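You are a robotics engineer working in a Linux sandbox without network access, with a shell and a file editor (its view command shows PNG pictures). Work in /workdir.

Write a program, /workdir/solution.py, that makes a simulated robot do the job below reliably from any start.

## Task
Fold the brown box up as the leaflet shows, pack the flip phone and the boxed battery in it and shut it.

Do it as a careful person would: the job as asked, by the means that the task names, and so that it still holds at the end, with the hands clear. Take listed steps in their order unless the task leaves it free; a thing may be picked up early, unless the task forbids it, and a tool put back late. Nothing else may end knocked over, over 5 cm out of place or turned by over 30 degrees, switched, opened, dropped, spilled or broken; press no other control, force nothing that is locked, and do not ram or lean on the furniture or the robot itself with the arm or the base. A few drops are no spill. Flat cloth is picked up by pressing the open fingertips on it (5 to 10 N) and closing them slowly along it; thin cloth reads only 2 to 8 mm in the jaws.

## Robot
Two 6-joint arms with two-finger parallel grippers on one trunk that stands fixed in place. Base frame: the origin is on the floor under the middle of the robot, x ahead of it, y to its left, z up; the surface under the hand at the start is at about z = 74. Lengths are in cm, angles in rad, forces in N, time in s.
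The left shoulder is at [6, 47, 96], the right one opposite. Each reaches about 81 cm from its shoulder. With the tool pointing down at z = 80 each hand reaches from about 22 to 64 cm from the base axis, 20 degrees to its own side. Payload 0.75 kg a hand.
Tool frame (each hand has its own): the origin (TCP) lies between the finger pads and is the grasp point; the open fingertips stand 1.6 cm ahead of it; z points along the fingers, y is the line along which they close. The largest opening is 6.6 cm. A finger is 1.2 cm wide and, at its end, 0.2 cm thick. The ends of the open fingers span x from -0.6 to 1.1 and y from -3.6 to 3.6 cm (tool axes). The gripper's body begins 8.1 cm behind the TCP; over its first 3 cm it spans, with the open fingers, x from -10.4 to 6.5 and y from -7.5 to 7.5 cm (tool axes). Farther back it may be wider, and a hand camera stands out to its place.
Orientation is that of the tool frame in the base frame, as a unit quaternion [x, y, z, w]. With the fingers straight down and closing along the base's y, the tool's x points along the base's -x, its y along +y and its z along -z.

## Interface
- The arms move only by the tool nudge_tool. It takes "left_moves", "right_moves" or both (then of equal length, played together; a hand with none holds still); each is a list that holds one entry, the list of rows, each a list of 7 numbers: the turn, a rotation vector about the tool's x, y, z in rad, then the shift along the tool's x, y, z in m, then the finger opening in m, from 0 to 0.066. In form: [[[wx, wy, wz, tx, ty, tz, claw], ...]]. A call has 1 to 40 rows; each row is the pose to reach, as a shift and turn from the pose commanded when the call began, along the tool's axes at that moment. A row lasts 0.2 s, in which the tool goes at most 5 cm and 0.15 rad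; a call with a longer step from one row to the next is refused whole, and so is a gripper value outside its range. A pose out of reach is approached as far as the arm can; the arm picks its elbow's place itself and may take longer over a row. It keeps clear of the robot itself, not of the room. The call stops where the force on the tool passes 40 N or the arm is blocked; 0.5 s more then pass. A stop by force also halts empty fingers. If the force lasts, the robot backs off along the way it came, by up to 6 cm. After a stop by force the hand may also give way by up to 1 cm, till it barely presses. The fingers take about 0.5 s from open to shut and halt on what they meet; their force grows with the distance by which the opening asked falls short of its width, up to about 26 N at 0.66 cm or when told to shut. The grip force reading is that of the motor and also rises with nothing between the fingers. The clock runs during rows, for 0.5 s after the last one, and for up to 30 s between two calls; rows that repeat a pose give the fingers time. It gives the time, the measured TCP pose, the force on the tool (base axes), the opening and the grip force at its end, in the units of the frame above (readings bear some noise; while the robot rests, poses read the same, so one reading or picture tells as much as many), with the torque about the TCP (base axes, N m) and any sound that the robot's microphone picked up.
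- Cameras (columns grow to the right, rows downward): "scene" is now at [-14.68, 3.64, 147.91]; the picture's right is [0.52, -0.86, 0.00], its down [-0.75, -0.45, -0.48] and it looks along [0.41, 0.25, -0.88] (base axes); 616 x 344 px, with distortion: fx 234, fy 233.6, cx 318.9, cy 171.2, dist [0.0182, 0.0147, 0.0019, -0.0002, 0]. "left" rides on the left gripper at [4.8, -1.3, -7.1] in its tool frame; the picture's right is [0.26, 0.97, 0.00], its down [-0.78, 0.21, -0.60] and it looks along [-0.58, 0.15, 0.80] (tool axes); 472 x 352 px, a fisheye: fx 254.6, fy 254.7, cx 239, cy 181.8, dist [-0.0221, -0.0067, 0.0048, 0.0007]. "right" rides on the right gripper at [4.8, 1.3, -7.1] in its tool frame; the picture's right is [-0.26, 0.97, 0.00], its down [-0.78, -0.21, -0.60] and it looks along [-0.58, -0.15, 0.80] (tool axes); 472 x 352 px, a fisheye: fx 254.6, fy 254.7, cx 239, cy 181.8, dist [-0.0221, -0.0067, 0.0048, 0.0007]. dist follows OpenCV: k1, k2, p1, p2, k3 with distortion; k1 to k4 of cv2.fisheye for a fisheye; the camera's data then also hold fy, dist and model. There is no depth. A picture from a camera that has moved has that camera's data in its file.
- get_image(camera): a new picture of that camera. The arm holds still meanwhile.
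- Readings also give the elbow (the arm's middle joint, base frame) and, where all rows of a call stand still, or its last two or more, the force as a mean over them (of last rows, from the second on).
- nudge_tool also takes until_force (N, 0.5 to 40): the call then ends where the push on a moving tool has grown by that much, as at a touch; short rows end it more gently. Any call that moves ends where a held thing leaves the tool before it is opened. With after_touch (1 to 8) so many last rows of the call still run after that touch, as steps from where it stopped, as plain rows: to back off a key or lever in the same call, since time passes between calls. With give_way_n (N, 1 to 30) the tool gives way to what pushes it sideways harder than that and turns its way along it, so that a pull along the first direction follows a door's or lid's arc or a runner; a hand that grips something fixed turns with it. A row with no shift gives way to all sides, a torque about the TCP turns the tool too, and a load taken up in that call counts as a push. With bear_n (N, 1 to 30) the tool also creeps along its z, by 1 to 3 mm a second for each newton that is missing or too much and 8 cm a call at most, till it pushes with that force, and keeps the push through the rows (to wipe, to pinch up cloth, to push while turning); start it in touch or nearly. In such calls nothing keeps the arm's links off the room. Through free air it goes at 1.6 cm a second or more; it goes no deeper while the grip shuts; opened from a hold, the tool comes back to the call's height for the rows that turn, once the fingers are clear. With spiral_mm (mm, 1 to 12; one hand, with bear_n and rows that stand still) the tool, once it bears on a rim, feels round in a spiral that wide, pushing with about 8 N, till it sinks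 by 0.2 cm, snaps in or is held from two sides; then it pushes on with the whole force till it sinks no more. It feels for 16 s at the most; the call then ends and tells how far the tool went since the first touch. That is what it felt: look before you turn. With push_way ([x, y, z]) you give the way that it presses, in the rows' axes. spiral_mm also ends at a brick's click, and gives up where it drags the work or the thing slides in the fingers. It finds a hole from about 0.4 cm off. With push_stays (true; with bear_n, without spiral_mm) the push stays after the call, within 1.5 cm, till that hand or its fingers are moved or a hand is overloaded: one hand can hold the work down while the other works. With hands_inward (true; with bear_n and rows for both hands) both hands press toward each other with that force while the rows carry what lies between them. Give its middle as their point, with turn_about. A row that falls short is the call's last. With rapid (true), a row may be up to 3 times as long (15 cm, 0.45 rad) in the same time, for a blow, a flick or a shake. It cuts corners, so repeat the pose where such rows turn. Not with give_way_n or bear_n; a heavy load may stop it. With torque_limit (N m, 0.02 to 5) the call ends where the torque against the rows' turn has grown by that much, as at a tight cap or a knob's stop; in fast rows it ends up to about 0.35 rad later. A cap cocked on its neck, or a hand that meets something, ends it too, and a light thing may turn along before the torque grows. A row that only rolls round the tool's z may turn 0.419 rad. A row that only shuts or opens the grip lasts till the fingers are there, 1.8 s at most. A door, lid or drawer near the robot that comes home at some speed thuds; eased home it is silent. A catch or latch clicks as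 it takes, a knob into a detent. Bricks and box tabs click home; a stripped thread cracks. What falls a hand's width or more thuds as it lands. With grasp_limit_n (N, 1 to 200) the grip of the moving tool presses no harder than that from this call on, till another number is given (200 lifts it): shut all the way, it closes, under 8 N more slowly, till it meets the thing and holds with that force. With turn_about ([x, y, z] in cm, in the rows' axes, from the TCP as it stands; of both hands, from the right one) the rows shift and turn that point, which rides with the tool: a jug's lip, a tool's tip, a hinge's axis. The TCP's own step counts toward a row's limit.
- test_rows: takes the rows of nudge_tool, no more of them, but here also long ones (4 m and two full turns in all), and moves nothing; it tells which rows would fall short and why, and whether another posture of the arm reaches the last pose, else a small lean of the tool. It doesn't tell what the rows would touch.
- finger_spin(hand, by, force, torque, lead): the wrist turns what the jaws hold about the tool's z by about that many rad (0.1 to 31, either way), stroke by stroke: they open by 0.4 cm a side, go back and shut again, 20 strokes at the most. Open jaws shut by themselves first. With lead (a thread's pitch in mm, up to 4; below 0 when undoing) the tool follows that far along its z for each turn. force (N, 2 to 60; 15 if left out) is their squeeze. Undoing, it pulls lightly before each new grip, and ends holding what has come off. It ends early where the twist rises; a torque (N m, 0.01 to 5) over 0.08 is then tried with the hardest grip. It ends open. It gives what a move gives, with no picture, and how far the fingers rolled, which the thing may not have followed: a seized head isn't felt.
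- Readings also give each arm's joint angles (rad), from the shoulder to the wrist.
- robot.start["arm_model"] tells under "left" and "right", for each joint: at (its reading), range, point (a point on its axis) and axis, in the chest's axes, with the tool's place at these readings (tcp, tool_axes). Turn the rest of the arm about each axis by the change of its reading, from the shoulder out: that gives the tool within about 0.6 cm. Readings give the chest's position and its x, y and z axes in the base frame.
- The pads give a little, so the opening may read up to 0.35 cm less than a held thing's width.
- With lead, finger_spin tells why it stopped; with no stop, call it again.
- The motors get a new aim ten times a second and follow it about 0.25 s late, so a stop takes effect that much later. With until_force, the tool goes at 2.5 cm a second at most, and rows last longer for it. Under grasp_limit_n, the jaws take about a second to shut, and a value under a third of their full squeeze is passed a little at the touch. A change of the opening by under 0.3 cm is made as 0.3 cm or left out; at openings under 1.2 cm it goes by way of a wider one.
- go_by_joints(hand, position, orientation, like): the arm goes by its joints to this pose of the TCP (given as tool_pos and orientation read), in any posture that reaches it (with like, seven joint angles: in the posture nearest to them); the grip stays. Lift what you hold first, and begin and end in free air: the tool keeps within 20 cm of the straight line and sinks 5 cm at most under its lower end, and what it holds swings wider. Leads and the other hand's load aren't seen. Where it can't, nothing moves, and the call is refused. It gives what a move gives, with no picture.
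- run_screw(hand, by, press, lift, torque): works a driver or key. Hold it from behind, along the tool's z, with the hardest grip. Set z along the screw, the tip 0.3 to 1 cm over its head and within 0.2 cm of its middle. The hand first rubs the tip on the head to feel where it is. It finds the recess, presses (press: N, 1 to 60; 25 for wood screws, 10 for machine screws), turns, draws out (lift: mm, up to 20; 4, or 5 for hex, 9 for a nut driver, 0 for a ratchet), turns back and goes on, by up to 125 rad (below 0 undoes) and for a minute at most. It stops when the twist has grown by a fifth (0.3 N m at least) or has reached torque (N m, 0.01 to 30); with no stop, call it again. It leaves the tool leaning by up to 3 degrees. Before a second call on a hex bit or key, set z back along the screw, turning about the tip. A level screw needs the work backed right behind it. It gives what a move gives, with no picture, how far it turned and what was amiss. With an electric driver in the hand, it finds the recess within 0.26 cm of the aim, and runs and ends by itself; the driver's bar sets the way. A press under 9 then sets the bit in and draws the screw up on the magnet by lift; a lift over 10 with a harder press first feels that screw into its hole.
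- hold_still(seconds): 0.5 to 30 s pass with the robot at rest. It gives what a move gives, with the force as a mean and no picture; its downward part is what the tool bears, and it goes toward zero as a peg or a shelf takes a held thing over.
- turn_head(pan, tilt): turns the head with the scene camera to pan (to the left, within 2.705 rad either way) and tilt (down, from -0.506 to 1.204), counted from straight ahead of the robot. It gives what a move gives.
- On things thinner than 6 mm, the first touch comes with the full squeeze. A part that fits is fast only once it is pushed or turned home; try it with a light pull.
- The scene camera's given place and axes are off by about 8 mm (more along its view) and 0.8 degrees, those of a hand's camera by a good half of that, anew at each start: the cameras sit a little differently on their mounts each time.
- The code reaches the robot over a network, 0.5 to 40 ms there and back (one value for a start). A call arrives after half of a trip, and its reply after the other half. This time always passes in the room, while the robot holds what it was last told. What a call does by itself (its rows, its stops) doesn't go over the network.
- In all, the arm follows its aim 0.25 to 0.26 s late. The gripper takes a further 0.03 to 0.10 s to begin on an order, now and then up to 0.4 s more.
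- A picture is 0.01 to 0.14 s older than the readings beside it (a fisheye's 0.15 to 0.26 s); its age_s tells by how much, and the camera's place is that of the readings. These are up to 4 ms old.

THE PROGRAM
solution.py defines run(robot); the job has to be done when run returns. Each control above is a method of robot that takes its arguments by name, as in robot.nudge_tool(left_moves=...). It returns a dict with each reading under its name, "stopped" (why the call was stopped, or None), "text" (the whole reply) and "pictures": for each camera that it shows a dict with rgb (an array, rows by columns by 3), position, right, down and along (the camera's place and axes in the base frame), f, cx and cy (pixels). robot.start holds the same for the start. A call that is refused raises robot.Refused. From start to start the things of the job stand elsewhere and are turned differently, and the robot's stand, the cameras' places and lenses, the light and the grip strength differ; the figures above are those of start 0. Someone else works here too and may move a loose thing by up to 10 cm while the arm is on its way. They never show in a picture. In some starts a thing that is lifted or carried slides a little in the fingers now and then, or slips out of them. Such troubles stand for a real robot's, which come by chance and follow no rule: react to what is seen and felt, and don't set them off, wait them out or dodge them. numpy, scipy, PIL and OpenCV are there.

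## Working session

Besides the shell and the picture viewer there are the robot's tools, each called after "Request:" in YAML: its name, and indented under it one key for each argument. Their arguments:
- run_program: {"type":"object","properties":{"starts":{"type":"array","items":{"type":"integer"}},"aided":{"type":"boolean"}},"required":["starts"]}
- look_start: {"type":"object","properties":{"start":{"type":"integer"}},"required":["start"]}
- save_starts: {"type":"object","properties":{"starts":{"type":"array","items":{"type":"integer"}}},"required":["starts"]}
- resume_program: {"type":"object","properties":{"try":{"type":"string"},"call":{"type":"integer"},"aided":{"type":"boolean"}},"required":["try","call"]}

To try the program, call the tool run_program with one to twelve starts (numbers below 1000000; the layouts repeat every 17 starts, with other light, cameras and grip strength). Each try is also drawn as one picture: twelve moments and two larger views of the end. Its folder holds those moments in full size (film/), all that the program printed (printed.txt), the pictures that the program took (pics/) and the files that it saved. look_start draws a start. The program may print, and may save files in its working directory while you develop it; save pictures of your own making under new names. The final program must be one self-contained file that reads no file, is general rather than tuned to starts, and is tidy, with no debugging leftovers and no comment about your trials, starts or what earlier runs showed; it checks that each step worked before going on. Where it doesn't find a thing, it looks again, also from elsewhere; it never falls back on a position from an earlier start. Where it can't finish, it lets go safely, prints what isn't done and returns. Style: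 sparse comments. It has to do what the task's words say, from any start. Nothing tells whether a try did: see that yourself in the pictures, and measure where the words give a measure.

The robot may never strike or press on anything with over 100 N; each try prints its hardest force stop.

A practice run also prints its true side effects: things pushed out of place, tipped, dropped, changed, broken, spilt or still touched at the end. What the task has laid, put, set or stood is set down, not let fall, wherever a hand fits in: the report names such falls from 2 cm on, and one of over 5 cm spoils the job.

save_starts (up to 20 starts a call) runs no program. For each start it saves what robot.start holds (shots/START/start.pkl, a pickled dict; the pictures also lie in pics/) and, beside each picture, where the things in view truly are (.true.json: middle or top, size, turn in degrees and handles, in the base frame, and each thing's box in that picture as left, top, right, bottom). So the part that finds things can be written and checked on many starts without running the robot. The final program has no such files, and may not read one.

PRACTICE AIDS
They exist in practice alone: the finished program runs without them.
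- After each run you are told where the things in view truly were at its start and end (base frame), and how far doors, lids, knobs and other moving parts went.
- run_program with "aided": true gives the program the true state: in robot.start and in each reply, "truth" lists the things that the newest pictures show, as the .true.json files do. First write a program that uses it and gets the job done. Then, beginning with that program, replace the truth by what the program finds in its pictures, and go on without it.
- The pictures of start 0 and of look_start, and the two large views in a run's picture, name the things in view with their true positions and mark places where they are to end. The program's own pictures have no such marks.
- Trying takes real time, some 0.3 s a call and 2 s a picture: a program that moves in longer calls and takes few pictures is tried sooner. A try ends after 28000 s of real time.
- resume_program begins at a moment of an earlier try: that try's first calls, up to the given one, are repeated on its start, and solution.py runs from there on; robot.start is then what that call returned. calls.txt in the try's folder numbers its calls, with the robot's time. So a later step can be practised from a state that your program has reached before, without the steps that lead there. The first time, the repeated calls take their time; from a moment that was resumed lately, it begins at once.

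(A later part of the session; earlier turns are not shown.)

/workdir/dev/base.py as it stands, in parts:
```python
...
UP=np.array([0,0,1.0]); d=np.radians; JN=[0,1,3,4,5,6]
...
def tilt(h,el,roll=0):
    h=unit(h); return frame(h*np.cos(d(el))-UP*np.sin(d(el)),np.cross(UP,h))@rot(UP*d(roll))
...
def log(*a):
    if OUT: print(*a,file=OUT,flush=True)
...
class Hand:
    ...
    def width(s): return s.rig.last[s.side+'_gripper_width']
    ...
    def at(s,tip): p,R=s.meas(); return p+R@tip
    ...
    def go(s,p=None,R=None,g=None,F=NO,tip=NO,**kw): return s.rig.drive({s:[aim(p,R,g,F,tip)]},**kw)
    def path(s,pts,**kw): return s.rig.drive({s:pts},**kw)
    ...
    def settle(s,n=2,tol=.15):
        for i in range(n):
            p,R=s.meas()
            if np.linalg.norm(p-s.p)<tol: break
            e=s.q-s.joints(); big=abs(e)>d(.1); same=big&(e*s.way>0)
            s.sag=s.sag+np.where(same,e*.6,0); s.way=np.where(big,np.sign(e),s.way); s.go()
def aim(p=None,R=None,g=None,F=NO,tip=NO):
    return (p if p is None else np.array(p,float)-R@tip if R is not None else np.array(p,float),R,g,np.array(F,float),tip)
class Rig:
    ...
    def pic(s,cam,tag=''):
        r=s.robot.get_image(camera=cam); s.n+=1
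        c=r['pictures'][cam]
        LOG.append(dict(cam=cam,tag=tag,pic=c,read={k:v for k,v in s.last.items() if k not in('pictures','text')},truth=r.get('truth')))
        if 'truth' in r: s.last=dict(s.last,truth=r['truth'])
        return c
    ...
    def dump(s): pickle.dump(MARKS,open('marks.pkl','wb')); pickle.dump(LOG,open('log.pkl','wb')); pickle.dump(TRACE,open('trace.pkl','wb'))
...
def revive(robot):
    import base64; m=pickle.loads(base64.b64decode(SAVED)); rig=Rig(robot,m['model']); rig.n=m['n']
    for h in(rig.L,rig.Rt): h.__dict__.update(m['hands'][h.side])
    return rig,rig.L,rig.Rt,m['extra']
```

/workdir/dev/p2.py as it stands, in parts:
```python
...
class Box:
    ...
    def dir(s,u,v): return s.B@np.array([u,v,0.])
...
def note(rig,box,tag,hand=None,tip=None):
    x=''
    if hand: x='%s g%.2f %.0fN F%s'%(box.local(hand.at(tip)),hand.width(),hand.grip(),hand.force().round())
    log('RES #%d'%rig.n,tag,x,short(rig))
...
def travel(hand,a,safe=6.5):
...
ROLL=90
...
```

```bash
cd /workdir; cat dev/p2.py; cat dev/e17.py; cat dev/e18.py
```

```text
import os; REAL=os.getcwd()!='/tmp/mock'
FLAPS={'left side':((0,9.15),(0,1),4.3),'right side':((1.5,-9.15),(0,-1),4.3),'left lid wing':((16.2,8.73),(0,1),3.49),'right lid wing':((16.2,-8.73),(0,-1),3.49),'lid flap':((20.33,0),(1,0),3.5),'inner wall':((-10.3,0),(-1,0),4.39)}
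CARD=.28; ZT=.17; SHUT=np.array([.25,0,1.6])
class Box:
    def __init__(s,rig,ang=None): s.rig=rig; s.ang=ang or {}; s.update(True)
    def update(s,first=False):
        if not REAL and not first: return
        T=s.rig.last['truth']
        if any(t['name']=='brown box' for t in T): s.o,s.B=true_box(T); s.o=s.o+UP*ZT
        else: log('NO BOX IN TRUTH')
        s.ang.update({t['name'][10:]:t['now'] for t in T if 'now' in t})
    def at(s,u,v,z=0): return s.o+s.B@np.array([u,v,z],float)
    def dir(s,u,v): return s.B@np.array([u,v,0.])
    def local(s,p): return s.B.T@(p-s.o)
    def psi(s): return np.degrees(np.arctan2(s.B[1,0],s.B[0,0]))
def short(rig):
    T=rig.last['truth']; o=[]
    for t in T:
        if t['name']=='brown box': o.insert(0,'[%.1f %.1f %.2f y%.0f t%.0f]'%(*t['centre'],t['yaw']+90,t['tilt']))
        elif 'now' in t and abs(t['now'])>1: o.append(''.join(w[0] if w!='wing' else 'W' for w in t['name'][10:].split())+'=%.0f'%t['now'])
    return ' '.join(o)
def note(rig,box,tag,hand=None,tip=None):
    x=''
    if hand: x='%s g%.2f %.0fN F%s'%(box.local(hand.at(tip)),hand.width(),hand.grip(),hand.force().round())
    log('RES #%d'%rig.n,tag,x,short(rig))
def low(p,R,g): return min((p+R@np.array([.25,k*g/2,1.6]))[2] for k in(-1,1))-74
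def travel(hand,a,safe=6.5):
    p,R,g=a[:3]
    if np.linalg.norm(hand.p-p)<5 and np.linalg.norm(logr(hand.R@R.T))<.5: return hand.path([a])
    up=max(0,safe-low(hand.p,hand.R,hand.g)); up1=max(0,safe-low(p,R,g))
    if up>.3: hand.go(hand.p+UP*up,hand.R,touch=True)
    q=hand.chain.solve(p+UP*up1,R,hand.q)
    if q is None: raise Unreachable(f'{hand.side} {p}')
    n=int(np.abs(q-hand.q).max()/.1)+1; pts=[]
    for i in range(1,n+1):
        pp,RR=hand.chain.fk(hand.q+(q-hand.q)*i/n)[:2]; pts.append(aim(pp+UP*max(0,safe-low(pp,RR,g)),RR,g))
    hand.path(pts,v=4.0,w=.135)
    if up1: hand.path([a])
def fold_pass(rig,hand,box,name,sgn,goal,hold,pitch=0,press=17):
    (hu,hv),nn,Lf=FLAPS[name]; H=box.at(hu,hv); n=box.dir(*nn); a=np.cross(n,UP); R0=rot(n*d(pitch))@frame(-UP,sgn*n); th0=max(box.ang.get(name,0),0)+(box.ang['wall top'] if name=='inner wall' else 0)
    tx=.25 if not pitch else .74 if R0[2,0]<0 else -.23
    def P(s,z,phi,g,gg=None,F=0):
        return aim(H+n*s+UP*z,rot(a*d(phi))@R0,g if gg is None else min(max(gg,0),6.6),-UP*F,np.array([tx,-sgn*g/2,1.6]))
    def tips(tag):
        g=hand.width(); a,b=[hand.at(np.array([tx,k*sgn*g/2,1.6]))-H for k in(-1,1)]
        log('RES #%d %s [%.2f %.2f | %.2f %.2f] g%.2f %.0fN Fz%.0f '%(rig.n,tag,a@n,a[2],b@n,b[2],g,hand.grip(),hand.force()[2]),ang(rig,name),'slid %.2f'%((true_box(rig.last['truth'])[0]-box.o)@n)); return a@n,g
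    flat=th0<9; edge=Lf*np.cos(d(th0))+.14*np.sin(d(th0)); s=max(-Lf,edge+.5-6.6); f0=-3.7 if flat else -1; z=CARD
    top=Lf*np.sin(d(th0))+1.2
    travel(hand,P(s,max(top+1.5,5.5),f0,6.6))
    hand.path([P(s,top,f0,6.6)]); hand.settle()
    hand.path([P(s,z,f0,6.6),P(s,z,f0,6.6,F=press)],v=.6); tips('down')
    g=edge-s
    hand.path([P(s,z,f0,g,g-(1.6 if flat else .8),press)],hold=3,grasp_limit_n=16 if flat else 18); s,g=tips('closed')
    hf=max(0,Lf*np.sin(d(th0))-.2)
    def G(f): return -s*np.cos(d(f))+np.sqrt(max(Lf**2-(hf-s*np.sin(d(f)))**2,0))
    if hf-s*np.sin(d(40))<.7*Lf and th0<27 or th0<27:
        top=30 if flat else 40
        hand.path([P(s,z,f,G(f),G(f)-.9,press) for f in np.arange(5,top+1,5)],hold=6); s,g=tips('lifted'); phi=top
    else:
        r=min(2.6,-s*.68); pts=[]
        def tip(th):
            x,y=r*np.cos(d(th))+.14*np.sin(d(th))-s,r*np.sin(d(th))-.14*np.cos(d(th))-.14
            return np.degrees(np.arctan2(y,x)),np.hypot(x,y)
        f1,g1=tip(min(goal,120))
        for f in np.linspace(0,f1,9)[1:]:
            gg=max(G(f),g1); pts.append(P(s,z,f,gg,gg-.6,press))
        pts+=[P(s,z,f1,x,x-.5,press) for x in np.arange(gg-.5,g1,-.5)]
        hand.path(pts); tips('turned')
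        for th in np.linspace(min(goal,120),goal,4):
            phi,g=tip(th); pts.append(P(s,z,phi,g,g-.35,press))
        hand.path(pts[-4:],hold=2,grasp_limit_n=200); tips('goal%d'%goal); rig.wait(hold); s,g=tips('held')
    gs=np.linspace(g,6.6,int((6.6-g)/.6)+2)[1:]
    hand.path([P(s,z,phi,x,x,12) for x in gs]+[P(s,z,phi/2,6.6,F=10),P(s,z+.5,5,6.6),P(s,5.5,0,6.6)],touch=True); tips('off'); box.update()
def fold(rig,hand,box,name,sgn,goal,want,hold=8,**kw):
    for k in range(6):
        fold_pass(rig,hand,box,name,sgn,goal,hold,**kw)
        if not REAL: box.ang[name]=[20,40,70,want+1][k]
        if box.ang[name]>want: break
def park(hand):
    if hand.side=='right': travel(hand,aim([32,-22,90.],tilt(hd(45),80),0))
    else: travel(hand,aim([36,30,90.],tilt(hd(-45),80),0))
def move_box(rig,hand,box,way,sv=1,pitch=0):
    th=d(box.ang['left side' if sv>0 else 'right side']); loc=np.array([0,sv*(9.15+3.6*np.cos(th)),.14+3.6*np.sin(th)])
    def A(o,psi,z,g): B=rot(UP*d(psi)); return aim(o+B@loc+UP*z,rot(B[:,1]*d(pitch))@frame(-UP,sv*B[:,1]),g)
    o,psi=box.o,box.psi(); travel(hand,A(o,psi,4,3)); hand.settle(); hand.path([A(o,psi,0,3)],v=1.5)
    hand.path([A(o,psi,0,0)],hold=3,grasp_limit_n=200,touch=True); note(rig,box,'grasped',hand,NO)
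    pts=[A(o,psi,.6,0)]
    for x,y,p in way:
        o1=np.array([x,y,o[2]]); pts+=[A(o+(o1-o)*f,psi+(p-psi)*f,.6,0) for f in np.linspace(0,1,6)[1:]]; o,psi=o1,p
    hand.path(pts,v=1.2,w=.07,carry=True); note(rig,box,'moved')
    hand.path([A(o,psi,0,0),A(o,psi,0,3)],hold=2,touch=True); hand.path([A(o,psi,5,3)]); box.update(); note(rig,box,'released')
    if not REAL: box.o,box.B=o,rot(UP*d(psi))
def take(rig,hand,name,to,yaw):
    t=[x for x in rig.last['truth'] if x['name']==name][0]; log('RES',t)
def hold_down(rig,hand,box,u,v,way,el,g,F=15):
    R=tilt(box.dir(*way),el); tip=np.array([.74,0,1.6]); p=box.at(u,v,CARD)
    travel(hand,aim(p+UP*7,R,g,tip=tip)); hand.go(p+UP*1.2,R,g,tip=tip); hand.settle()
    hand.path([aim(p,R,g,tip=tip),aim(p,R,g,-UP*F,tip)],v=.6); note(rig,box,'hold',hand,tip); box.update()
def let_go(hand,up=8):
    hand.path([aim(hand.p+UP*.3,hand.R),aim(hand.p+UP*up,hand.R)],touch=True)
def ear(rig,hand,box,su,sv,pitch,goal=155,hold=4):
    side=d(box.ang['left side' if sv>0 else 'right side']); n=box.dir(0,sv); e=box.dir(su,0); sgn=sv
    H=box.at(su*5.38,sv*9.15); R=rot(np.cross(UP,e)*d(pitch))@frame(-UP,sgn*n)
    name=('left ' if sv>0 else 'right ')+('front' if su<0 else 'back')+' ear'
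    def P(xy,z,g,k): return aim(H+e*xy[0]+n*(xy[1]+min(z,2.2)*np.cos(side))+UP*z,R,g,tip=np.array([.25,k*sgn*g/2,1.6]))
    def arc(th,r,thick):
        c,s=np.cos(d(th)),np.sin(d(th)); off=.14+.5*abs(s)+thick*max(c,0)
        return np.array([r*c+off*s,-r*s+off*c])
    tipf=lambda k: np.array([.25,k*sgn*hand.width()/2,1.6])
    th0=box.ang.get(name,0); r=4.0 if su<0 else 3.2; z=1.3 if su<0 else 1.6; a=arc(th0,r,0)+[0,1.2]
    if th0<40:
        travel(hand,P(a,6.5,4.5,1)); hand.settle(); hand.path([P(a,z,4.5,1)],v=1.5); note(rig,box,name+' down',hand,tipf(1))
        for a,b in((th0,40),(40,105)):
            hand.path([P(arc(t,r,0),z,4.5,1) for t in np.linspace(a,b,7)],touch=True,hold=1); note(rig,box,'arc%d'%b,hand,tipf(1))
        hand.path([P(arc(t,r,0),z,4.5,1) for t in(80,60,35)]+[P(arc(30,r,0),6.5,4.5,1)],touch=True); box.update(); note(rig,box,'up')
        if not REAL: box.ang[name]=52
    th0=box.ang[name]; r=3.5 if su<0 else 3.2; z=2.0
    def G(t): return min(6.6,max(.5,-arc(t,r,.9)[1]+1.3))
    a=arc(th0-20,r,.9); travel(hand,P(a,6.5,.5,-1)); hand.path([P(a,z,.5,-1)],v=1.5)
    hand.path([P(arc(t,r,.9),z,G(t),-1) for t in np.linspace(th0-20,100,6)],touch=True); note(rig,box,'arc100',hand,tipf(-1))
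    hand.path([P(arc(t,r,0),z,-arc(t,r,0)[1]+.14+max(0,(125-t)/15),-1) for t in np.linspace(100,goal,9)[1:]],touch=True,hold=2,grasp_limit_n=15); note(rig,box,'clamped',hand,tipf(-1))
    rig.wait(hold)
    hand.path([P(arc(t,r,0),z,-arc(t,r,0)[1]+1.,-1) for t in np.linspace(goal,100,5)[1:]]+[P(arc(75,r,0),z+1,G(100),-1),P(arc(75,r,0),6.5,G(100),-1)],touch=True); box.update(); note(rig,box,'off')
def chain(t1,h,rho,r):
    D=lambda a: np.array([-np.cos(d(a)),np.sin(d(a))]); o=np.array([-5.65,.14])
    return o+4.33*D(t1)+.64*D(t1+h/2)+rho*D(t1+h)+.14*D(t1+h-90),o+r*D(t1)+.14*D(t1-90)
def front_wall(rig,hand,box):
    U=box.dir(1,0)
    def P(u,z,el): return aim(box.at(u,0,z),tilt(U,el,ROLL),0,tip=np.array([.25,0,1.6]))
    travel(hand,P(-16,6.5,50)); hand.path([P(-16,1.2,50)]); hand.settle(); hand.path([P(-15.6,.2,50),P(-14.2,.2,50)],v=.6,touch=True); note(rig,box,'under',hand,SHUT)
    hand.path([P(-13.6,1.2,50),P(-12.5,3,46),P(-11,3.9,42),P(-9.5,4,40)],v=.8,touch=True); note(rig,box,'half',hand,SHUT)
    hand.path([P(-7.6,3.4,40),P(-5.75,3.3,40)],v=.7,touch=True,hold=2); note(rig,box,'up',hand,SHUT); rig.wait(4)
    hand.path([P(-8,3,40),P(-13,2.6,42),P(-14,4,45)],touch=True); box.update(); note(rig,box,'back',hand,SHUT)
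ROLL=90
def roll_over(rig,hand,box):
    U=box.dir(1,0); k=np.sign(tilt(U,45,ROLL)[:,1]@U); rho=3.0
    def P(I,phi,g,gg=None,F=(0,0)): return aim(box.at(I[0],0,I[1]),tilt(U,90-phi,ROLL),g if gg is None else gg,U*F[0]-UP*F[1],np.array([.25,k*g/2,1.6]))
    def both(h,phi,less,F):
        I=chain(88,h,rho,3)[0]; g=(I[0]+5.9)/np.cos(d(phi)); return P(I,phi,g,max(g-less,0),F)
    tipf=lambda: np.array([.25,k*hand.width()/2,1.6])
    t1=box.ang['front wall']; h=box.ang['wall top']+box.ang['inner wall']; I=chain(t1,h,rho,3)[0]
    hand.path([P(I+[-2.5,-.3],48,4),P(I+[0,-.3],48,4)],touch=True); note(rig,box,'at %s'%I,hand,tipf())
    for a,b,g,F in((68,22,4,(2,0)),(78,32,5,(3,1)),(84,45,6,(3,2.5)),(86,60,6.2,(2.5,3.5))):
        I=chain(a,b,rho,3)[0]; hand.path([P(I,48,g,F=F)],v=.7,touch=True); note(rig,box,'h%d %s'%(b,I),hand,tipf())
    hand.path([P(chain(86,80,rho,3)[0],38,5.6,F=(1.5,5)),both(100,27,0,(0,6))],v=.6,touch=True,grasp_limit_n=200); note(rig,box,'h100',hand,tipf())
    Lh=rig.L; Lh.path([aim(Lh.p+UP*.4,Lh.R),aim(Lh.p+U*3+UP*3.5,Lh.R),aim(Lh.p+U*10+UP*8,Lh.R)],touch=True); note(rig,box,'left off',hand,tipf()); rig.mark('h100',ang=box.ang,o=box.o,B=box.B)
    tuck(rig,hand,box)
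def tuck(rig,hand,box):
    U=box.dir(1,0); k=np.sign(tilt(U,45,ROLL)[:,1]@U); tipf=lambda: np.array([.25,k*hand.width()/2,1.6])
    def Q(g,phi,z,F,gg=None): return aim(box.at(-5.7+g*np.cos(d(phi)),0,z),tilt(U,90-phi,ROLL),g if gg is None else gg,-UP*F,np.array([.25,k*g/2,1.6]))
    for a in((3,32,4.9,4),(1.9,35,5.05,5),(1.8,33,4.5,10),(1.65,22,3.9,10),(1.5,8,3.0,9),(1.45,0,2.0,9),(1.4,-2,1.4,9),(.92,-2,1.0,10,0)):
        hand.path([Q(*a)],v=.4,hold=1); note(rig,box,str(a),hand,tipf())
    rig.wait(2); hand.path([Q(.92,-2,1,26,0)],hold=3); note(rig,box,'push',hand,tipf())
    hand.path([Q(.92,-2,1.2,0,0),Q(.92,-2,1.2,0,2.5)],touch=True,hold=2); note(rig,box,'open',hand,tipf())
    if box.ang and ang(rig,'inner wall')+ang(rig,'wall top')>170: hand.go(hand.p+UP*5,hand.R,touch=True); box.update(); note(rig,box,'off')
def thing(rig,name):
    t=[x for x in rig.last['truth'] if x['name']==name][0]; return np.array(t['centre']),t['yaw'],t
def pick_place(rig,hand,p,R,p1,R1,lift):
    travel(hand,aim(p+UP*6,R,6.6)); hand.go(p+UP*3,R,6.6); hand.settle(); hand.go(p,R,6.6,v=1.5); hand.go(p,R,0,hold=3,grasp_limit_n=15,touch=True)
    log('RES grasp',hand.width(),hand.grip())
    hand.path([aim(p+UP*lift,R,0),aim(p1+UP*lift,R1,0)],v=1.5,carry=True); hand.settle(); hand.go(p1,R1,0,v=.8,touch=True,carry=True); hand.go(p1,R1,6.6,hold=2,touch=True); hand.go(p1+UP*7,R1,6.6)
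def run(robot):
    rig,L,hand,ex=revive(robot); box=Box(rig,ex['ang'])
    U=box.dir(1,0); k=np.sign(tilt(U,45,ROLL)[:,1]@U); tipf=lambda: np.array([.25,k*hand.width()/2,1.6])
    def Q(g,phi,z,F,gg=None): return aim(box.at(-5.7+g*np.cos(d(phi)),0,z),tilt(U,90-phi,ROLL),g if gg is None else gg,-UP*F,np.array([.25,k*g/2,1.6]))
    try:
        for a in((2.9,-2,1.2,3),(2.9,-2,1.2,0),(2.2,-2,1.2,0),(1.6,-2,1.2,0),(.92,-2,1.3,0,0)):
            hand.path([Q(*a)],v=.4,hold=2,touch=True); note(rig,box,str(a),hand,tipf()); log(rig.last['text'] if len(a)==5 else '')
        rig.wait(2); note(rig,box,'wait',hand,tipf())
        hand.path([Q(.92,-2,1.2,0,2.5)],touch=True,hold=2); note(rig,box,'open',hand,tipf())
        if box.ang and ang(rig,'inner wall')+ang(rig,'wall top')>170: hand.go(hand.p+UP*5,hand.R,touch=True); box.update(); note(rig,box,'off')
        rig.mark('rolled',ang=box.ang)
    finally: rig.dump()
def run(robot):
    rig,L,hand,ex=revive(robot); box=Box(rig,ex['ang'])
    U=box.dir(1,0); R=tilt(U,90,0)
    try:
      for u in (-4.75,-5.0):
        p=box.at(u,0,4.75); hand.go(p+UP*1.5,R,6.6,tip=SHUT); hand.settle(); hand.go(p,R,6.6,tip=SHUT,v=.5,touch=True); note(rig,box,'top',hand,SHUT)
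        for F in (10,20,30):
            hand.go(p,R,6.6,-UP*F,SHUT,hold=2); note(rig,box,'F%d'%F,hand,SHUT); log('RES',[t['now'] for t in rig.last['truth'] if t['name'][10:] in('wall top','inner wall','front wall')])
        hand.go(p+UP*.5,R,6.6,tip=SHUT,touch=True); hand.go(p+UP*2,R,6.6,tip=SHUT); note(rig,box,'off')
      log('RES',[t for t in rig.last['truth'] if 'inner' in t['name'] or 'top' in t['name'] or 'front wall' in t['name']])
    finally: rig.dump()
```

```bash
cd /workdir; ls start0 start0/pics runs runs/029_start2 runs/029_start2/film runs/029_start2/pics; cat runs/030_start2/out.txt | tail -30; cat runs/029_start2/printed.txt | tail -40
```

```text
runs:
002_start0
003_start0
003_start6
004_start0
005_start0
006_start2
006_start6
007_start2
008_start2
009_start2
010_start2
011_start2
011_start6
012_start2
013_start2
014_start2
015_start2
016_start2
017_start2
018_start2
019_start2
020_start2
021_start2
022_start2
023_start2
024_start2
025_start2
026_start2
027_start2
028_start2
029_start2
030_start2

runs/029_start2:
calls.txt
film
film.png
log.pkl
marks.pkl
out.txt
printed.txt
solution.py
trace.pkl

runs/029_start2/film:
00_395s.png
01_395s.png
02_395s.png
03_395s.png
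04_395s.png
05_395s.png
06_409s.png
07_409s.png
08_409s.png
09_409s.png
10_409s.png
11_409s.png

start0:
pics

start0/pics:
000_left.json
000_left.png
000_right.json
000_right.png
000_scene.json
000_scene.png
RES #223 top [-4.65  0.06  5.11] g6.32 0N F[1. 2. 3.] [38.1 3.7 74.10 y88 t0] wt=70 iw=108 fw=90 ls=88 rs=88 lbe=89 rbe=91
#224 r [37.9 -0.8 80.5] err [-0.22  0.   -0.09] [-0.   0.   0.4] F [ 2.5  4.  13.1] g 6.56 0.0 
RES #224 F10 [-4.75  0.22  4.66] g6.56 0N F[ 2.  4. 13.] [38.2 3.7 74.10 y88 t0] wt=70 iw=108 fw=90 ls=88 rs=88 lbe=89 rbe=91
RES [70.2, 107.9, 89.7]
#225 r [37.9 -0.8 80.5] err [-0.22 -0.01 -0.09] [-0.1  0.1  0.4] F [-2.2 -3.8 20.9] g 6.56 0.1 
RES #225 F20 [-4.77  0.22  4.66] g6.56 0N F[-2. -4. 21.] [38.2 3.7 74.10 y88 t0] wt=70 iw=108 fw=90 ls=88 rs=88 lbe=89 rbe=91
RES [70.4, 107.6, 89.6]
#226 r [37.9 -0.8 80.5] err [-0.21 -0.01 -0.1 ] [-0.   0.   0.4] F [ 3.1  4.9 32.1] g 6.56 0.1 
RES #226 F30 [-4.76  0.21  4.65] g6.56 0N F[ 3.  5. 32.] [38.2 3.8 74.10 y88 t0] wt=71 iw=107 fw=90 ls=88 rs=88 lbe=89 rbe=91
RES [70.7, 107.2, 89.6]
#227 r [37.9 -0.8 81. ] err [-0.19  0.03 -0.28] [-0.4  0.2  0.5] F [ 1.   0.2 -4.2] g 6.6 0.1 
#228 r [37.9 -0.8 82.5] err [-0.15  0.03 -0.17] [-0.2  0.1  0.5] F [ 0.6 -0.3 -3.6] g 6.6 0.0 
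RES #228 off  [38.2 3.7 74.20 y88 t0] wt=70 iw=108 fw=90 ls=88 rs=88 lbe=89 rbe=91
#229 r [37.9 -1.  82. ] err [-0.19  0.1  -0.1 ] [-0.2 -0.2  0.6] F [ 8.9 13.5 -2.2] g 6.6 0.0 
#230 r [37.9 -1.  82. ] err [ 0.09 -0.1   0.01] [0.  0.2 0. ] F [ 0.5  1.1 -3.9] g 6.6 0.1 
#231 r [37.9 -1.  80.5] err [0.25 0.09 0.48] [ 0.6 -0.2 -0.1] F [1.8 1.3 2.7] g 6.6 0.1 
RES #231 top [-4.89 -0.25  5.23] g6.60 0N F[2. 1. 3.] [38.2 3.7 74.20 y88 t0] wt=70 iw=108 fw=90 rs=88 ls=88 lbe=89 rbe=91
#232 r [37.9 -1.  80.5] err [ 0.12 -0.11 -0.1 ] [-0.   0.2 -0.2] F [ 4.2  6.7 11.4] g 6.6 0.1 
RES #232 F10 [-5.11 -0.12  4.65] g6.60 0N F[ 4.  7. 11.] [38.2 3.7 74.20 y88 t0] wt=70 iw=107 fw=90 ls=88 rs=88 lbe=89 rbe=91
RES [70.3, 107.4, 89.6]
#233 r [37.9 -1.  80.5] err [ 0.12 -0.12 -0.1 ] [ 0.1  0.1 -0.2] F [ 4.8  4.6 18.4] g 6.6 0.0 
RES #233 F20 [-5.11 -0.12  4.65] g6.60 0N F[ 5.  5. 18.] [38.2 3.7 74.20 y88 t0] wt=71 iw=107 fw=90 ls=88 rs=88 lbe=89 rbe=91
RES [70.6, 107.0, 89.6]
#234 r [37.9 -1.  80.5] err [ 0.13 -0.12 -0.11] [ 0.2  0.1 -0.2] F [ 3.4  5.7 30.3] g 6.6 0.0 
RES #234 F30 [-5.11 -0.13  4.64] g6.60 0N F[ 3.  6. 30.] [38.2 3.7 74.10 y88 t0] wt=71 iw=107 fw=90 ls=88 rs=88 lbe=89 rbe=91
RES [70.9, 106.7, 89.6]
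#235 r [37.9 -1.  81. ] err [ 0.26 -0.15  0.02] [-0.   0.2 -0.3] F [-0.3  0.  -4.8] g 6.6 0.0 
#236 r [37.9 -1.  82.5] err [ 0.25 -0.15  0.01] [-0.1  0.1 -0.3] F [-0.7  0.9 -4. ] g 6.6 0.1 
RES #236 off  [38.2 3.6 74.20 y87 t0] wt=70 iw=107 fw=90 rs=88 ls=88 lbe=89 rbe=91
RES [{'name': 'brown box wall top', 'centre': [37.9, -1.8, 78.6], 'moves': 'turns', 'axis': [-1.0, 0.05, 0.0], 'pivot': [37.9, -2.1, 78.4], 'now': 70.4, 'shut_open': [90.0, 0.0]}, {'name': 'brown box inner wall', 'centre': [37.9, -1.4, 76.6], 'handles': [[37.9, -1.3, 75.3]], 'moves': 'turns', 'axis': [-1.0, 0.05, 0.0], 'pivot': [37.9, -1.5, 78.7], 'now': 107.0, 'shut_open': [90.0, 0.0]}, {'name': 'brown box front wall', 'centre': [37.9, -2.1, 76.3], 'moves': 'turns', 'axis': [-1.0, 0.05, 0.0], 'pivot': [37.9, -2.1, 74.1], 'now': 89.6, 'shut_open': [90.0, 0.0]}]ls: cannot access 'runs/029_start2/pics': No such file or directory
```

View /workdir/runs/030_start2/film.png

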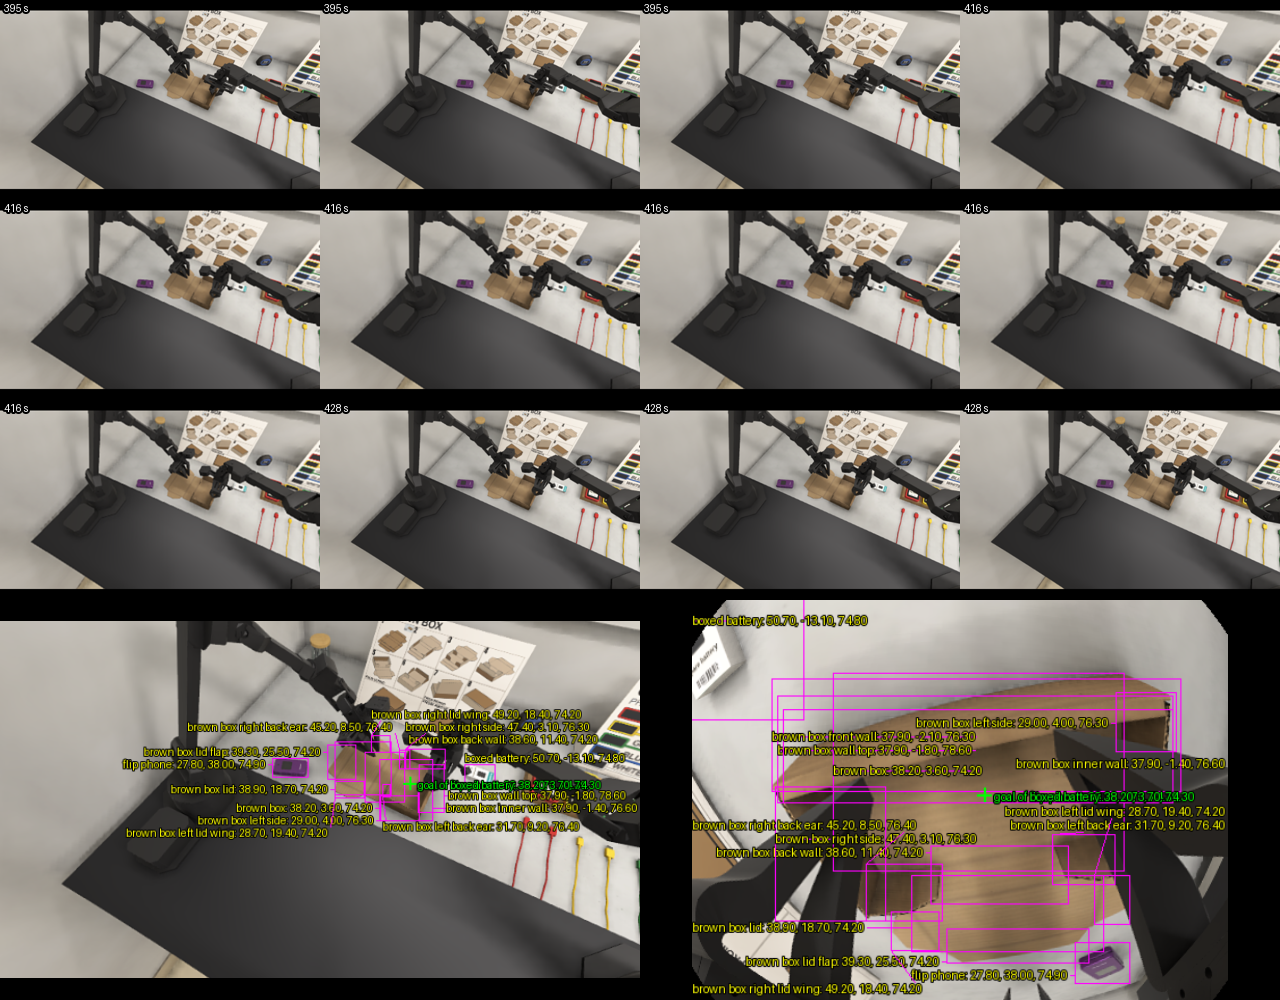

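```bash
cd /workdir; cat runs/029_start2/out.txt | cut -c1-220; cat dev/mock.py dev/mk.sh dev/saved.py dev/out.sh dev/x2.py dev/sheet.py
```

```text
#212 r [38.2 -0.5 77. ] err [ 0.27 -0.02  0.18] [-0.4 -0.8  0.2] F [-1.  -1.6  3.4] g 2.92 1.6 
RES #212 (2.9, -2, 1.2, 3) [-2.81 -0.29  1.36] g2.92 2N F[-1. -2.  3.] [38.3 3.7 74.10 y88 t0] iw=61 fw=88 wt=88 rs=89 ls=89 rbe=91 lbe=90

#213 r [38.2 -0.5 77. ] err [0.37 0.14 0.24] [ 0.2 -1.   0.2] F [ 9.6 12.6 -1.3] g 2.92 1.2 
RES #213 (2.9, -2, 1.2, 0) [-2.62 -0.39  1.44] g2.92 1N F[10. 13. -1.] [38.4 3.9 74.20 y88 t0] iw=61 fw=88 wt=87 rs=89 ls=89 rbe=91 lbe=90

#214 r [38.2 -0.9 77. ] err [0.18 0.01 0.13] [ 0.  -0.9  0.3] F [ 8.2 12.5 -2.2] g 2.04 2.0 
RES #214 (2.2, -2, 1.2, 0) [-3.56 -0.2   1.34] g2.04 2N F[ 8. 12. -2.] [38.2 3.8 74.10 y88 t0] iw=72 fw=88 wt=89 rs=89 ls=89 rbe=91 lbe=90

#215 r [38.2 -1.2 77. ] err [0.11 0.1  0.12] [-0.1 -0.7  0.2] F [ 8.3 12.4  0.1] g 1.73 10.0 
RES #215 (1.6, -2, 1.2, 0) [-3.94 -0.12  1.32] g1.73 10N F[ 8. 12.  0.] [38.2 3.8 74.10 y87 t0] iw=83 fw=88 wt=82 rs=89 ls=89 rbe=91 lbe=90

#216 r [38.2 -1.5 77.1] err [0.12 0.14 0.11] [-0.3 -0.8  0.3] F [ 6.4 10.6 -2.8] g 0.82 29.7 
RES #216 (0.92, -2, 1.3, 0, 0) [-4.69 -0.13  1.4 ] g0.82 30N F[ 6. 11. -3.] [38.1 3.8 74.20 y88 t0] iw=109 fw=90 wt=71 rs=88 ls=88 lbe=89 rbe=91
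t: 404.3
left_tool_pos: [38.55, 16.55, 83.65]
left_orientation: [0.658, 0.663, -0.274, 0.23]
left_contact_force: [-0.8, 0.0, 0.6]
left_mean force: [-0.19, 0.08, 0.27]
left_ft_torque: [-0.01, -0.02, 0.06]
left_gripper_width: 2.01
left_gripper_force: 0.1
left_joint angles: [0.471, 0.424, 0.0, 1.988, 1.108, 0.763, -1.946]
left_elbow: [21.81, 38.9, 120.9]
right_tool_pos: [38.37, -2.17, 77.46]
right_orientation: [0.039, 0.999, -0.024, -0.021]
right_contact_force: [6.4, 10.6, -2.8]
right_mean force: [7.54, 11.09, -2.01]
right_ft_torque: [0.2, -0.06, -0.06]
right_gripper_width: 0.82
right_gripper_force: 29.7
right_joint angles: [0.942, 0.986, 0.0, 0.932, 0.01, 1.286, 1.016]
right_elbow: [22.71, -24.11, 107.61]
right joints allow a turn about the tool's z of: [1.92, -4.014]
chest position: [-0.0, 0.01, 96.01]
chest axes: [[1.0, 0.0, 0.0], [0.0, 1.0, 0.0], [0.0, 0.0, 1.0]]
head pan, tilt: [0.466, 1.054]
stops so far: 1, the hardest at 41 N
RES #217 wait [-4.72 -0.14  1.42] g0.82 30N F[ 6.  8. -3.] [38.1 3.7 74.20 y88 t0] iw=109 fw=90 wt=71 rs=88 ls=88 lbe=89 rbe=91
#218 r [38.2 -1.5 77. ] err [ 0.22 -0.17 -0.03] [-0.4 -0.7  0.2] F [ 1.5  2.6 -1.2] g 2.52 0.1 
RES #218 open [-4.15 -0.25  1.14] g2.52 0N F[ 2.  3. -1.] [38.1 3.7 74.10 y88 t0] fw=90 iw=108 wt=70 rs=88 ls=88 lbe=89 rbe=91
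#219 r [38.2 -1.5 82. ] err [ 0.28 -0.19 -0.24] [-0.6 -0.6  0. ] F [ 0.3  0.3 -3.8] g 2.52 0.0 
RES #219 off  [38.1 3.7 74.10 y88 t0] wt=70 iw=108 fw=90 rs=88 lbe=89 ls=88 rbe=91
MARK rolled 219
# dry run of solution.py on an ideal robot: python3 dev/mock.py START [state.pkl]
import traceback,sys,pickle,json,glob,os,runpy,numpy as np
from scipy.spatial.transform import Rotation as Rot
n=sys.argv[1] if len(sys.argv)>1 else '2'
S=pickle.load(open(f'/workdir/shots/{n}/start.pkl','rb'))
T=json.load(open(glob.glob(f'/workdir/shots/{n}/pics/*scene.true.json')[0])); S['truth']=T if isinstance(T,list) else T['things']
if len(sys.argv)>2: S.update(pickle.load(open(sys.argv[2],'rb')))
os.makedirs('/tmp/mock',exist_ok=True); os.chdir('/tmp/mock')
G=runpy.run_path('/workdir/solution.py')
from scipy.spatial import cKDTree
def boxpts(x,y,z,h=1.2):
    g=np.array(np.meshgrid(*[np.linspace(a,b,max(2,int((b-a)/h)+1)) for a,b in(x,y,z)])).reshape(3,-1).T
    return g[np.any((g==g.min(0))|(g==g.max(0)),1)]
BODY=np.vstack([boxpts((-2.8,2.8),(-7.5,7.5),(-10.5,-7.5)),boxpts((-2.8,2.8),(-3.5,3.5),(-20,-10.5)),boxpts((4.5,6.8),(-2.5,2.5),(-9.8,-7.4)),boxpts((-12,-7),(-2.3,2.3),(-14,-9))])
def fingers(g): return np.array([[x,k*(g/2+y),1.6-b] for b in np.arange(0,7.6,1.) for x in(-.23-.35*b,.25,.74+.21*b) for y in(.09*b,.23+.41*b) for k in(-1,1)])
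def cloud(ch,q,g):
    p,R,P,A=ch.fk(q); arm=np.array([P[4]+(P[2]-P[4])*t+2.8*np.array(o) for t in np.linspace(0,1,16) for o in[(1,0,0),(-1,0,0),(0,1,0),(0,-1,0),(0,0,1),(0,0,-1)]])
    return p+BODY@R.T,p+fingers(g)@R.T,arm,np.linalg.norm(P[4]-P[1])
class Robot:
    intent=None
    class Refused(Exception): pass
    def __init__(s): s.start=S; s.r=dict(S,stopped=None,text=''); s.ch={k:G['Chain'](S,k) for k in('left','right')}
    def nudge_tool(s,**kw):
        s.r=dict(s.r); Q={}; s.n=getattr(s,'n',S.get('n',0))+1
        for k in('left','right'):
            if k+'_moves' not in kw: continue
            rows=np.array(kw[k+'_moves'][0]); p0=np.array(s.r[k+'_tool_pos']); R0=Rot.from_quat(s.r[k+'_orientation']).as_matrix(); J=[0,1,3,4,5,6]; qq=np.array(s.r[k+'_joint angles'],float)
            assert len(rows)<=40 and rows[:,6].min()>=0 and rows[:,6].max()<=.066+1e-9,rows[:,6]
            rig=s.intent[0]; H={'left':rig.L,'right':rig.Rt}; Q[k]=[(q,w[6]*100) for q,w in zip(s.intent[1][k],rows)]; qq[J]=Q[k][-1][0]-H[k].off; p,R=s.ch[k].fk(qq[J])[:2]
            s.r.update({k+'_tool_pos':list(p),k+'_orientation':list(Rot.from_matrix(R).as_quat()),k+'_joint angles':list(qq),k+'_gripper_width':rows[-1,6]*100})
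        m=dict(hands=99,plate=99,table=99,leaflet=99,reach=99,q5=99)
        for i in range(len(rows)):
            C={k:cloud(s.ch[k],*(Q[k][i] if k in Q else (H[k].q,H[k].g))) for k in('left','right')}
            m['hands']=min(m['hands'],cKDTree(np.vstack(C['left'][:3])).query(np.vstack(C['right'][:3]))[0].min())
            for k in Q:
                X=np.vstack(C[k][:3]); m['plate']=min(m['plate'],np.maximum(X[:,0]-18.5,X[:,2]-83.3).min()); m['table']=min(m['table'],C[k][0][:,2].min()-74)
                m['leaflet']=min(m['leaflet'],(58+.35*(X[:,2]-74)-X[:,0]).min()); m['reach']=min(m['reach'],60.6-C[k][3]); m['q5']=min(m['q5'],abs(Q[k][i][0][4])*10)
        bad={k:round(float(v),1) for k,v in m.items() if v<dict(q5=3.5).get(k,2)}
        if bad: print('call',s.n,list(Q),bad,[f.name+':%d'%f.lineno for f in traceback.extract_stack() if 'solution' in f.filename][1:3])
        return s.r
    def get_image(s,camera): s.n=getattr(s,'n',S.get('n',0))+1; return dict(s.r,pictures=S['pictures'])
    def hold_still(s,seconds): s.n=getattr(s,'n',S.get('n',0))+1; return s.r
    def turn_head(s,pan,tilt): return s.r
G['run'](Robot()); print('mock ok')
#!/bin/bash
cd /workdir; cat "$@" > solution.py; python3 -m py_compile solution.py && rm -rf __pycache__
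# saved.py RUN MARK -> dev/_saved.py, /tmp/state.pkl (for mock)
import sys,pickle,base64,glob,numpy as np
from scipy.spatial.transform import Rotation as Rot
run=glob.glob(f'/workdir/runs/{sys.argv[1]}*')[0]
b=pickle.load(open(run+'/marks.pkl','rb'))[sys.argv[2]]; m=pickle.loads(b)
open('/workdir/dev/_saved.py','w').write(f'SAVED={base64.b64encode(b)!r}\n'); print(run.split('/')[-1],'call',m['n'])
st={'n':m['n']}
if m.get('truth'): st['truth']=m['truth']
for k,h in m['hands'].items():
    st[k+'_tool_pos']=list(h['cmd'][0]); st[k+'_orientation']=list(Rot.from_matrix(h['cmd'][1]).as_quat()); st[k+'_joint angles']=list(np.insert(h['q']-h['off'],2,0))
pickle.dump(st,open('/tmp/state.pkl','wb'))
#!/bin/bash
cd /workdir; f=$(ls -d runs/* | tail -1); echo $f; grep -E "${1:-.}" $f/out.txt | cut -c1-${2:-190}
def setup(robot):
    rig=Rig(robot)
    rig.L.set_off(d(np.array(OFFL))); rig.Rt.set_off(d(np.array(OFFR)))
    return rig,rig.L,rig.Rt
SHUT=np.array([.25,0,1.6])
def finger(R,g=6.6):
    return np.array([.25,(-1 if R[2,1]>0 else 1)*(g/2+.1),1.6])
OFFL= [0.09, 0.01, -0.48, -0.01, 0.6, -4.5]
OFFR= [1.39, -0.07, 0.64, -2.46, -2.69, 0.49]
import sys,pickle,cv2,numpy as np
# sheet.py run scale cols idx...
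run=sys.argv[1]; sc=float(sys.argv[2]); cols=int(sys.argv[3])
L=pickle.load(open(f'/workdir/runs/{run}/log.pkl','rb'))
idx=[int(i) for i in sys.argv[4:]] or range(len(L))
ims=[]
for i in idx:
    im=L[i]['pic']['rgb'][:,:,::-1].copy()
    if L[i]['cam']=='scene':
        if 'crop' in L[i]: pass
        im=im[:, 72:544]; im=np.vstack([im,np.zeros((8,472,3),np.uint8)])
    else: im=cv2.rotate(im,cv2.ROTATE_180)
    im=cv2.resize(im,None,fx=sc,fy=sc,interpolation=cv2.INTER_CUBIC if sc>=1 else cv2.INTER_AREA)
    cv2.putText(im,f"{i} {L[i]['cam'][0]} {L[i]['tag']}",(5,18),0,0.55,(0,255,255),2); ims.append(im)
while len(ims)%cols: ims.append(ims[0]*0)
cv2.imwrite('/tmp/a.png',np.vstack([np.hstack(ims[r:r+cols]) for r in range(0,len(ims),cols)]))
```

```bash
cd /workdir; cat > dev/e19.py <<'EOF'
def fine(rig): 
    T={t['name'][10:]:t for t in rig.last['truth']}
    log('RES   ',[(k,T[k]['now']) for k in('front wall','wall top','inner wall','left side','right side','left front ear','right front ear') if k in T])
def run(robot):
    rig,L,hand,ex=revive(robot); box=Box(rig,ex['ang'])
    U=box.dir(1,0); k=np.sign(tilt(U,45,ROLL)[:,1]@U); tipf=lambda: np.array([.25,k*hand.width()/2,1.6])
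    def Q(g,phi,z,F,gg=None,v=0): return aim(box.at(-5.7+g*np.cos(d(phi)),v,z),tilt(U,90-phi,ROLL),g if gg is None else gg,-UP*F,np.array([.25,k*g/2,1.6]))
    try:
        hand.go(hand.p+UP*4-U*8,hand.R)
        R=tilt(-U,62,0)
        travel(L,aim(box.at(-2,0,7),R,0,tip=SHUT)); L.path([aim(box.at(-3.3,0,1.6),R,0,tip=SHUT)],hold=2); rig.pic('left','before'); fine(rig)
        L.path([aim(box.at(-2,0,7),R,0,tip=SHUT),aim(box.at(8,0,8),R,0,tip=SHUT)])
        hand.path([Q(2.5,-2,6,0)]); hand.settle()
        for a in((2.5,-2,1.2,0),(.92,-2,1.2,0,0),(.92,-2,1.0,10,0),(.92,-2,.8,20,0),(.92,3,.8,20,0),(.92,-6,.8,20,0),(.92,-2,1,0,0),(2.5,-2,1.2,0)):
            hand.path([Q(*a)],v=.6,hold=2,touch=True); note(rig,box,str(a),hand,tipf()); fine(rig)
        hand.go(hand.p+UP*5,hand.R,touch=True); hand.go(hand.p+UP*4-U*8,hand.R)
        L.path([aim(box.at(-2,0,7),R,0,tip=SHUT),aim(box.at(-3.3,0,1.6),R,0,tip=SHUT)],hold=2); rig.pic('left','after'); fine(rig)
    finally: rig.dump()
EOF
python3 dev/saved.py 029 rolled; dev/mk.sh dev/base.py dev/_saved.py dev/p2.py dev/e19.py; python3 dev/mock.py 2 /tmp/state.pkl
```

```text
029_start2 call 219
call 221 ['left'] {'hands': 0.2} ['travel:199', 'path:65']
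call 222 ['left'] {'hands': 0.2} ['path:65', 'drive:111']
call 224 ['left'] {'hands': 0.2} ['path:65', 'drive:111']
call 236 ['left'] {'hands': 0.3} ['path:65', 'drive:111']
mock ok
```

```bash
cd /workdir; sed -i 's/hand.p+UP\*4-U\*8/hand.p+UP*4-U*16/g' dev/e19.py; dev/mk.sh dev/base.py dev/_saved.py dev/p2.py dev/e19.py; python3 dev/mock.py 2 /tmp/state.pkl
```

```text
mock ok
```

Request:
resume_program:
  try: "029_start2"
  call: 219
  aided: true

```text
start 2: the program ran to its end; ended at 435 s after 20 calls; force stops 0; side effects: none; picture: runs/031_start2/film.png
truly, at the start (base frame, cm): brown box middle [34.9, 9.5, 74.1], turned -78.0 degrees; flip phone middle [29.2, 36.7, 74.9], turned -63.0 degrees; brown box inside top [35.1, 9.5, 74.3], turned -78.0 degrees; boxed battery middle [47.9, -9.3, 74.8], turned 177.0 degrees; brown box right side middle [37.3, -1.6, 74.1], turned to 0.0 degrees (shut 90.0, open 0.0); brown box right front ear middle [29.5, -3.3, 74.1], turned to -0.0 degrees (shut 90.0, open 0.0); brown box right back ear middle [44.9, 0.1, 74.1], turned to 0.0 degrees (shut 90.0, open 0.0); brown box front wall middle [27.2, 7.8, 74.1], turned to -0.0 degrees (shut 90.0, open 0.0); brown box wall top middle [24.8, 7.3, 74.1], turned to -0.0 degrees (shut 90.0, open 0.0); brown box left lid wing middle [47.7, 22.8, 74.1], turned to 0.0 degrees (shut 90.0, open 0.0); brown box inner wall middle [22.4, 6.7, 74.1], turned to -0.0 degrees (shut 90.0, open 0.0); brown box left back ear middle [40.1, 22.2, 74.1], turned to 0.0 degrees (shut 90.0, open 0.0); brown box back wall middle [42.5, 11.1, 74.1], turned to -0.0 degrees (shut 90.0, open 0.0); brown box right lid wing middle [52.1, 2.7, 74.1], turned to 0.0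 degrees (shut 90.0, open 0.0); brown box left side middle [32.5, 20.5, 74.1], turned to 0.0 degrees (shut 90.0, open 0.0); brown box lid middle [49.7, 12.7, 74.1], turned to -0.0 degrees (shut 90.0, open 0.0)
truly, at the end (base frame, cm): brown box middle [38.0, 3.8, 74.1], turned -2.0 degrees; flip phone middle [27.8, 38.0, 74.9], turned -68.0 degrees; brown box inside top [38.1, 4.0, 74.3], turned -2.0 degrees; boxed battery middle [50.7, -13.1, 74.8], turned -180.0 degrees; brown box inner wall middle [37.9, -1.2, 76.5], turned to 104.2 degrees (shut 90.0, open 0.0); brown box wall top middle [37.9, -1.6, 78.5], turned to 74.5 degrees (shut 90.0, open 0.0); brown box front wall middle [37.9, -1.9, 76.3], turned to 89.6 degrees (shut 90.0, open 0.0); brown box left front ear middle [31.4, -1.4, 76.4], turned to 89.5 degrees (shut 90.0, open 0.0); brown box right side middle [47.3, 3.5, 76.3], turned to 88.4 degrees (shut 90.0, open 0.0); brown box left side middle [28.8, 4.1, 76.3], turned to 88.4 degrees (shut 90.0, open 0.0); brown box right back ear middle [45.0, 8.9, 76.4], turned to 90.8 degrees (shut 90.0, open 0.0); brown box left back ear middle [31.5, 9.3, 76.4], turned to 89.4 degrees (shut 90.0, open 0.0); brown box back wall middle [38.3, 11.6, 74.2], turned to 0.0 degrees (shut 90.0, open 0.0); red small plug middle [42.1, -27.7, 74.4], turned -90.0 degrees; brown box lid middle [38.5, 18.9, 74.2], turned to 0.0 degrees (shut 90.0, open 0.0); red charging lead middle [29.0, -30.9, 74.2]
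truly, parts that move: brown box right side turns from 90 (shut) to 0 (open) degrees: 0 at the start, 0 to 88.4 on the way, 88.4 at the end; brown box right front ear turns from 90 (shut) to 0 (open) degrees: -0 at the start, -0 to -0 on the way, -0 at the end; brown box right back ear turns from 90 (shut) to 0 (open) degrees: 0 at the start, 0 to 90.9 on the way, 90.8 at the end; brown box front wall turns from 90 (shut) to 0 (open) degrees: -0 at the start, -0 to 90.6 on the way, 89.6 at the end; brown box wall top turns from 90 (shut) to 0 (open) degrees: -0 at the start, -0 to 74.8 on the way, 74.5 at the end; brown box left lid wing turns from 90 (shut) to 0 (open) degrees: 0 at the start, 0 to 0.2 on the way, 0.2 at the end; brown box inner wall turns from 90 (shut) to 0 (open) degrees: -0 at the start, -0 to 110.2 on the way, 104.2 at the end; brown box left back ear turns from 90 (shut) to 0 (open) degrees: 0 at the start, 0 to 89.4 on the way, 89.4 at the end
```

```bash
cd /workdir; dev/out.sh 'RES|!|MARK' 200; python3 dev/sheet.py 031_start2 1.6 2
```

```text
runs/031_start2
RES    [('front wall', 89.7), ('wall top', 70.1), ('inner wall', 108.2), ('left side', 88.3), ('right side', 88.2), ('left front ear', 89.6)]
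RES #228 (2.5, -2, 1.2, 0) [-3.28 -0.13  1.05] g2.52 0N F[-2. -1.  2.] [38.1 3.7 74.10 y88 t0] iw=108 fw=90 wt=70 lfe=90 lbe=89 rs=88 rbe=91 ls=88
RES    [('front wall', 89.7), ('wall top', 70.1), ('inner wall', 108.2), ('left side', 88.3), ('right side', 88.2), ('left front ear', 89.6)]
RES #229 (0.92, -2, 1.2, 0, 0) [-4.63 -0.09  1.04] g0.82 33N F[ 8. 12. -1.] [38.1 3.9 74.20 y88 t0] iw=110 fw=90 wt=70 lfe=90 lbe=89 rbe=91 rs=88 ls=88
RES    [('front wall', 90.4), ('wall top', 70.0), ('inner wall', 110.2), ('left side', 88.2), ('right side', 88.1), ('left front ear', 89.8)]
RES #230 (0.92, -2, 1.0, 10, 0) [-4.66 -0.07  1.05] g0.82 33N F[ 5.  8. 15.] [38.0 3.8 74.10 y88 t0] iw=110 fw=90 wt=70 lfe=90 lbe=89 rbe=91 rs=88 ls=88
RES    [('front wall', 90.4), ('wall top', 69.9), ('inner wall', 110.2), ('left side', 88.2), ('right side', 88.2), ('left front ear', 89.8)]
RES #231 (0.92, -2, 0.8, 20, 0) [-4.66 -0.08  1.04] g0.82 33N F[-6. -7. 25.] [38.0 3.8 74.10 y88 t0] iw=109 fw=90 wt=71 lfe=90 lbe=89 rbe=91 rs=88 ls=88
RES    [('front wall', 90.3), ('wall top', 71.0), ('inner wall', 109.2), ('left side', 88.2), ('right side', 88.2), ('left front ear', 89.8)]
RES #232 (0.92, 3, 0.8, 20, 0) [-4.74 -0.06  1.03] g0.82 33N F[ 4.  9. 17.] [38.0 3.8 74.40 y88 t3] iw=108 fw=90 wt=72 lfe=90 lbe=89 rbe=91 rs=88 ls=88
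RES    [('front wall', 89.9), ('wall top', 72.2), ('inner wall', 108.0), ('left side', 88.2), ('right side', 88.2), ('left front ear', 89.6)]
RES #233 (0.92, -6, 0.8, 20, 0) [-4.7  -0.11  0.93] g0.88 33N F[ -7. -11.  24.] [38.0 3.8 74.10 y88 t0] iw=106 fw=91 wt=75 lfe=90 lbe=89 rbe=91 rs=88 ls=88
RES    [('front wall', 90.6), ('wall top', 74.8), ('inner wall', 105.6), ('left side', 88.4), ('right side', 88.4), ('left front ear', 90.0)]
RES #234 (0.92, -2, 1, 0, 0) [-4.68 -0.09  0.91] g0.82 32N F[ 7. 10.  0.] [38.0 3.8 74.10 y88 t0] iw=106 fw=90 wt=75 lfe=90 lbe=89 rbe=91 rs=88 ls=88
RES    [('front wall', 90.4), ('wall top', 74.7), ('inner wall', 105.7), ('left side', 88.4), ('right side', 88.4), ('left front ear', 89.8)]
RES #235 (2.5, -2, 1.2, 0) [-3.16 -0.15  1.16] g2.52 0N F[ -8. -12.   1.] [38.0 3.8 74.10 y88 t0] iw=104 fw=90 wt=74 lfe=90 lbe=89 rs=88 rbe=91 ls=88
RES    [('front wall', 89.6), ('wall top', 74.5), ('inner wall', 104.2), ('left side', 88.4), ('right side', 88.4), ('left front ear', 89.5)]
RES    [('front wall', 89.6), ('wall top', 74.5), ('inner wall', 104.2), ('left side', 88.4), ('right side', 88.4), ('left front ear', 89.5)]
```

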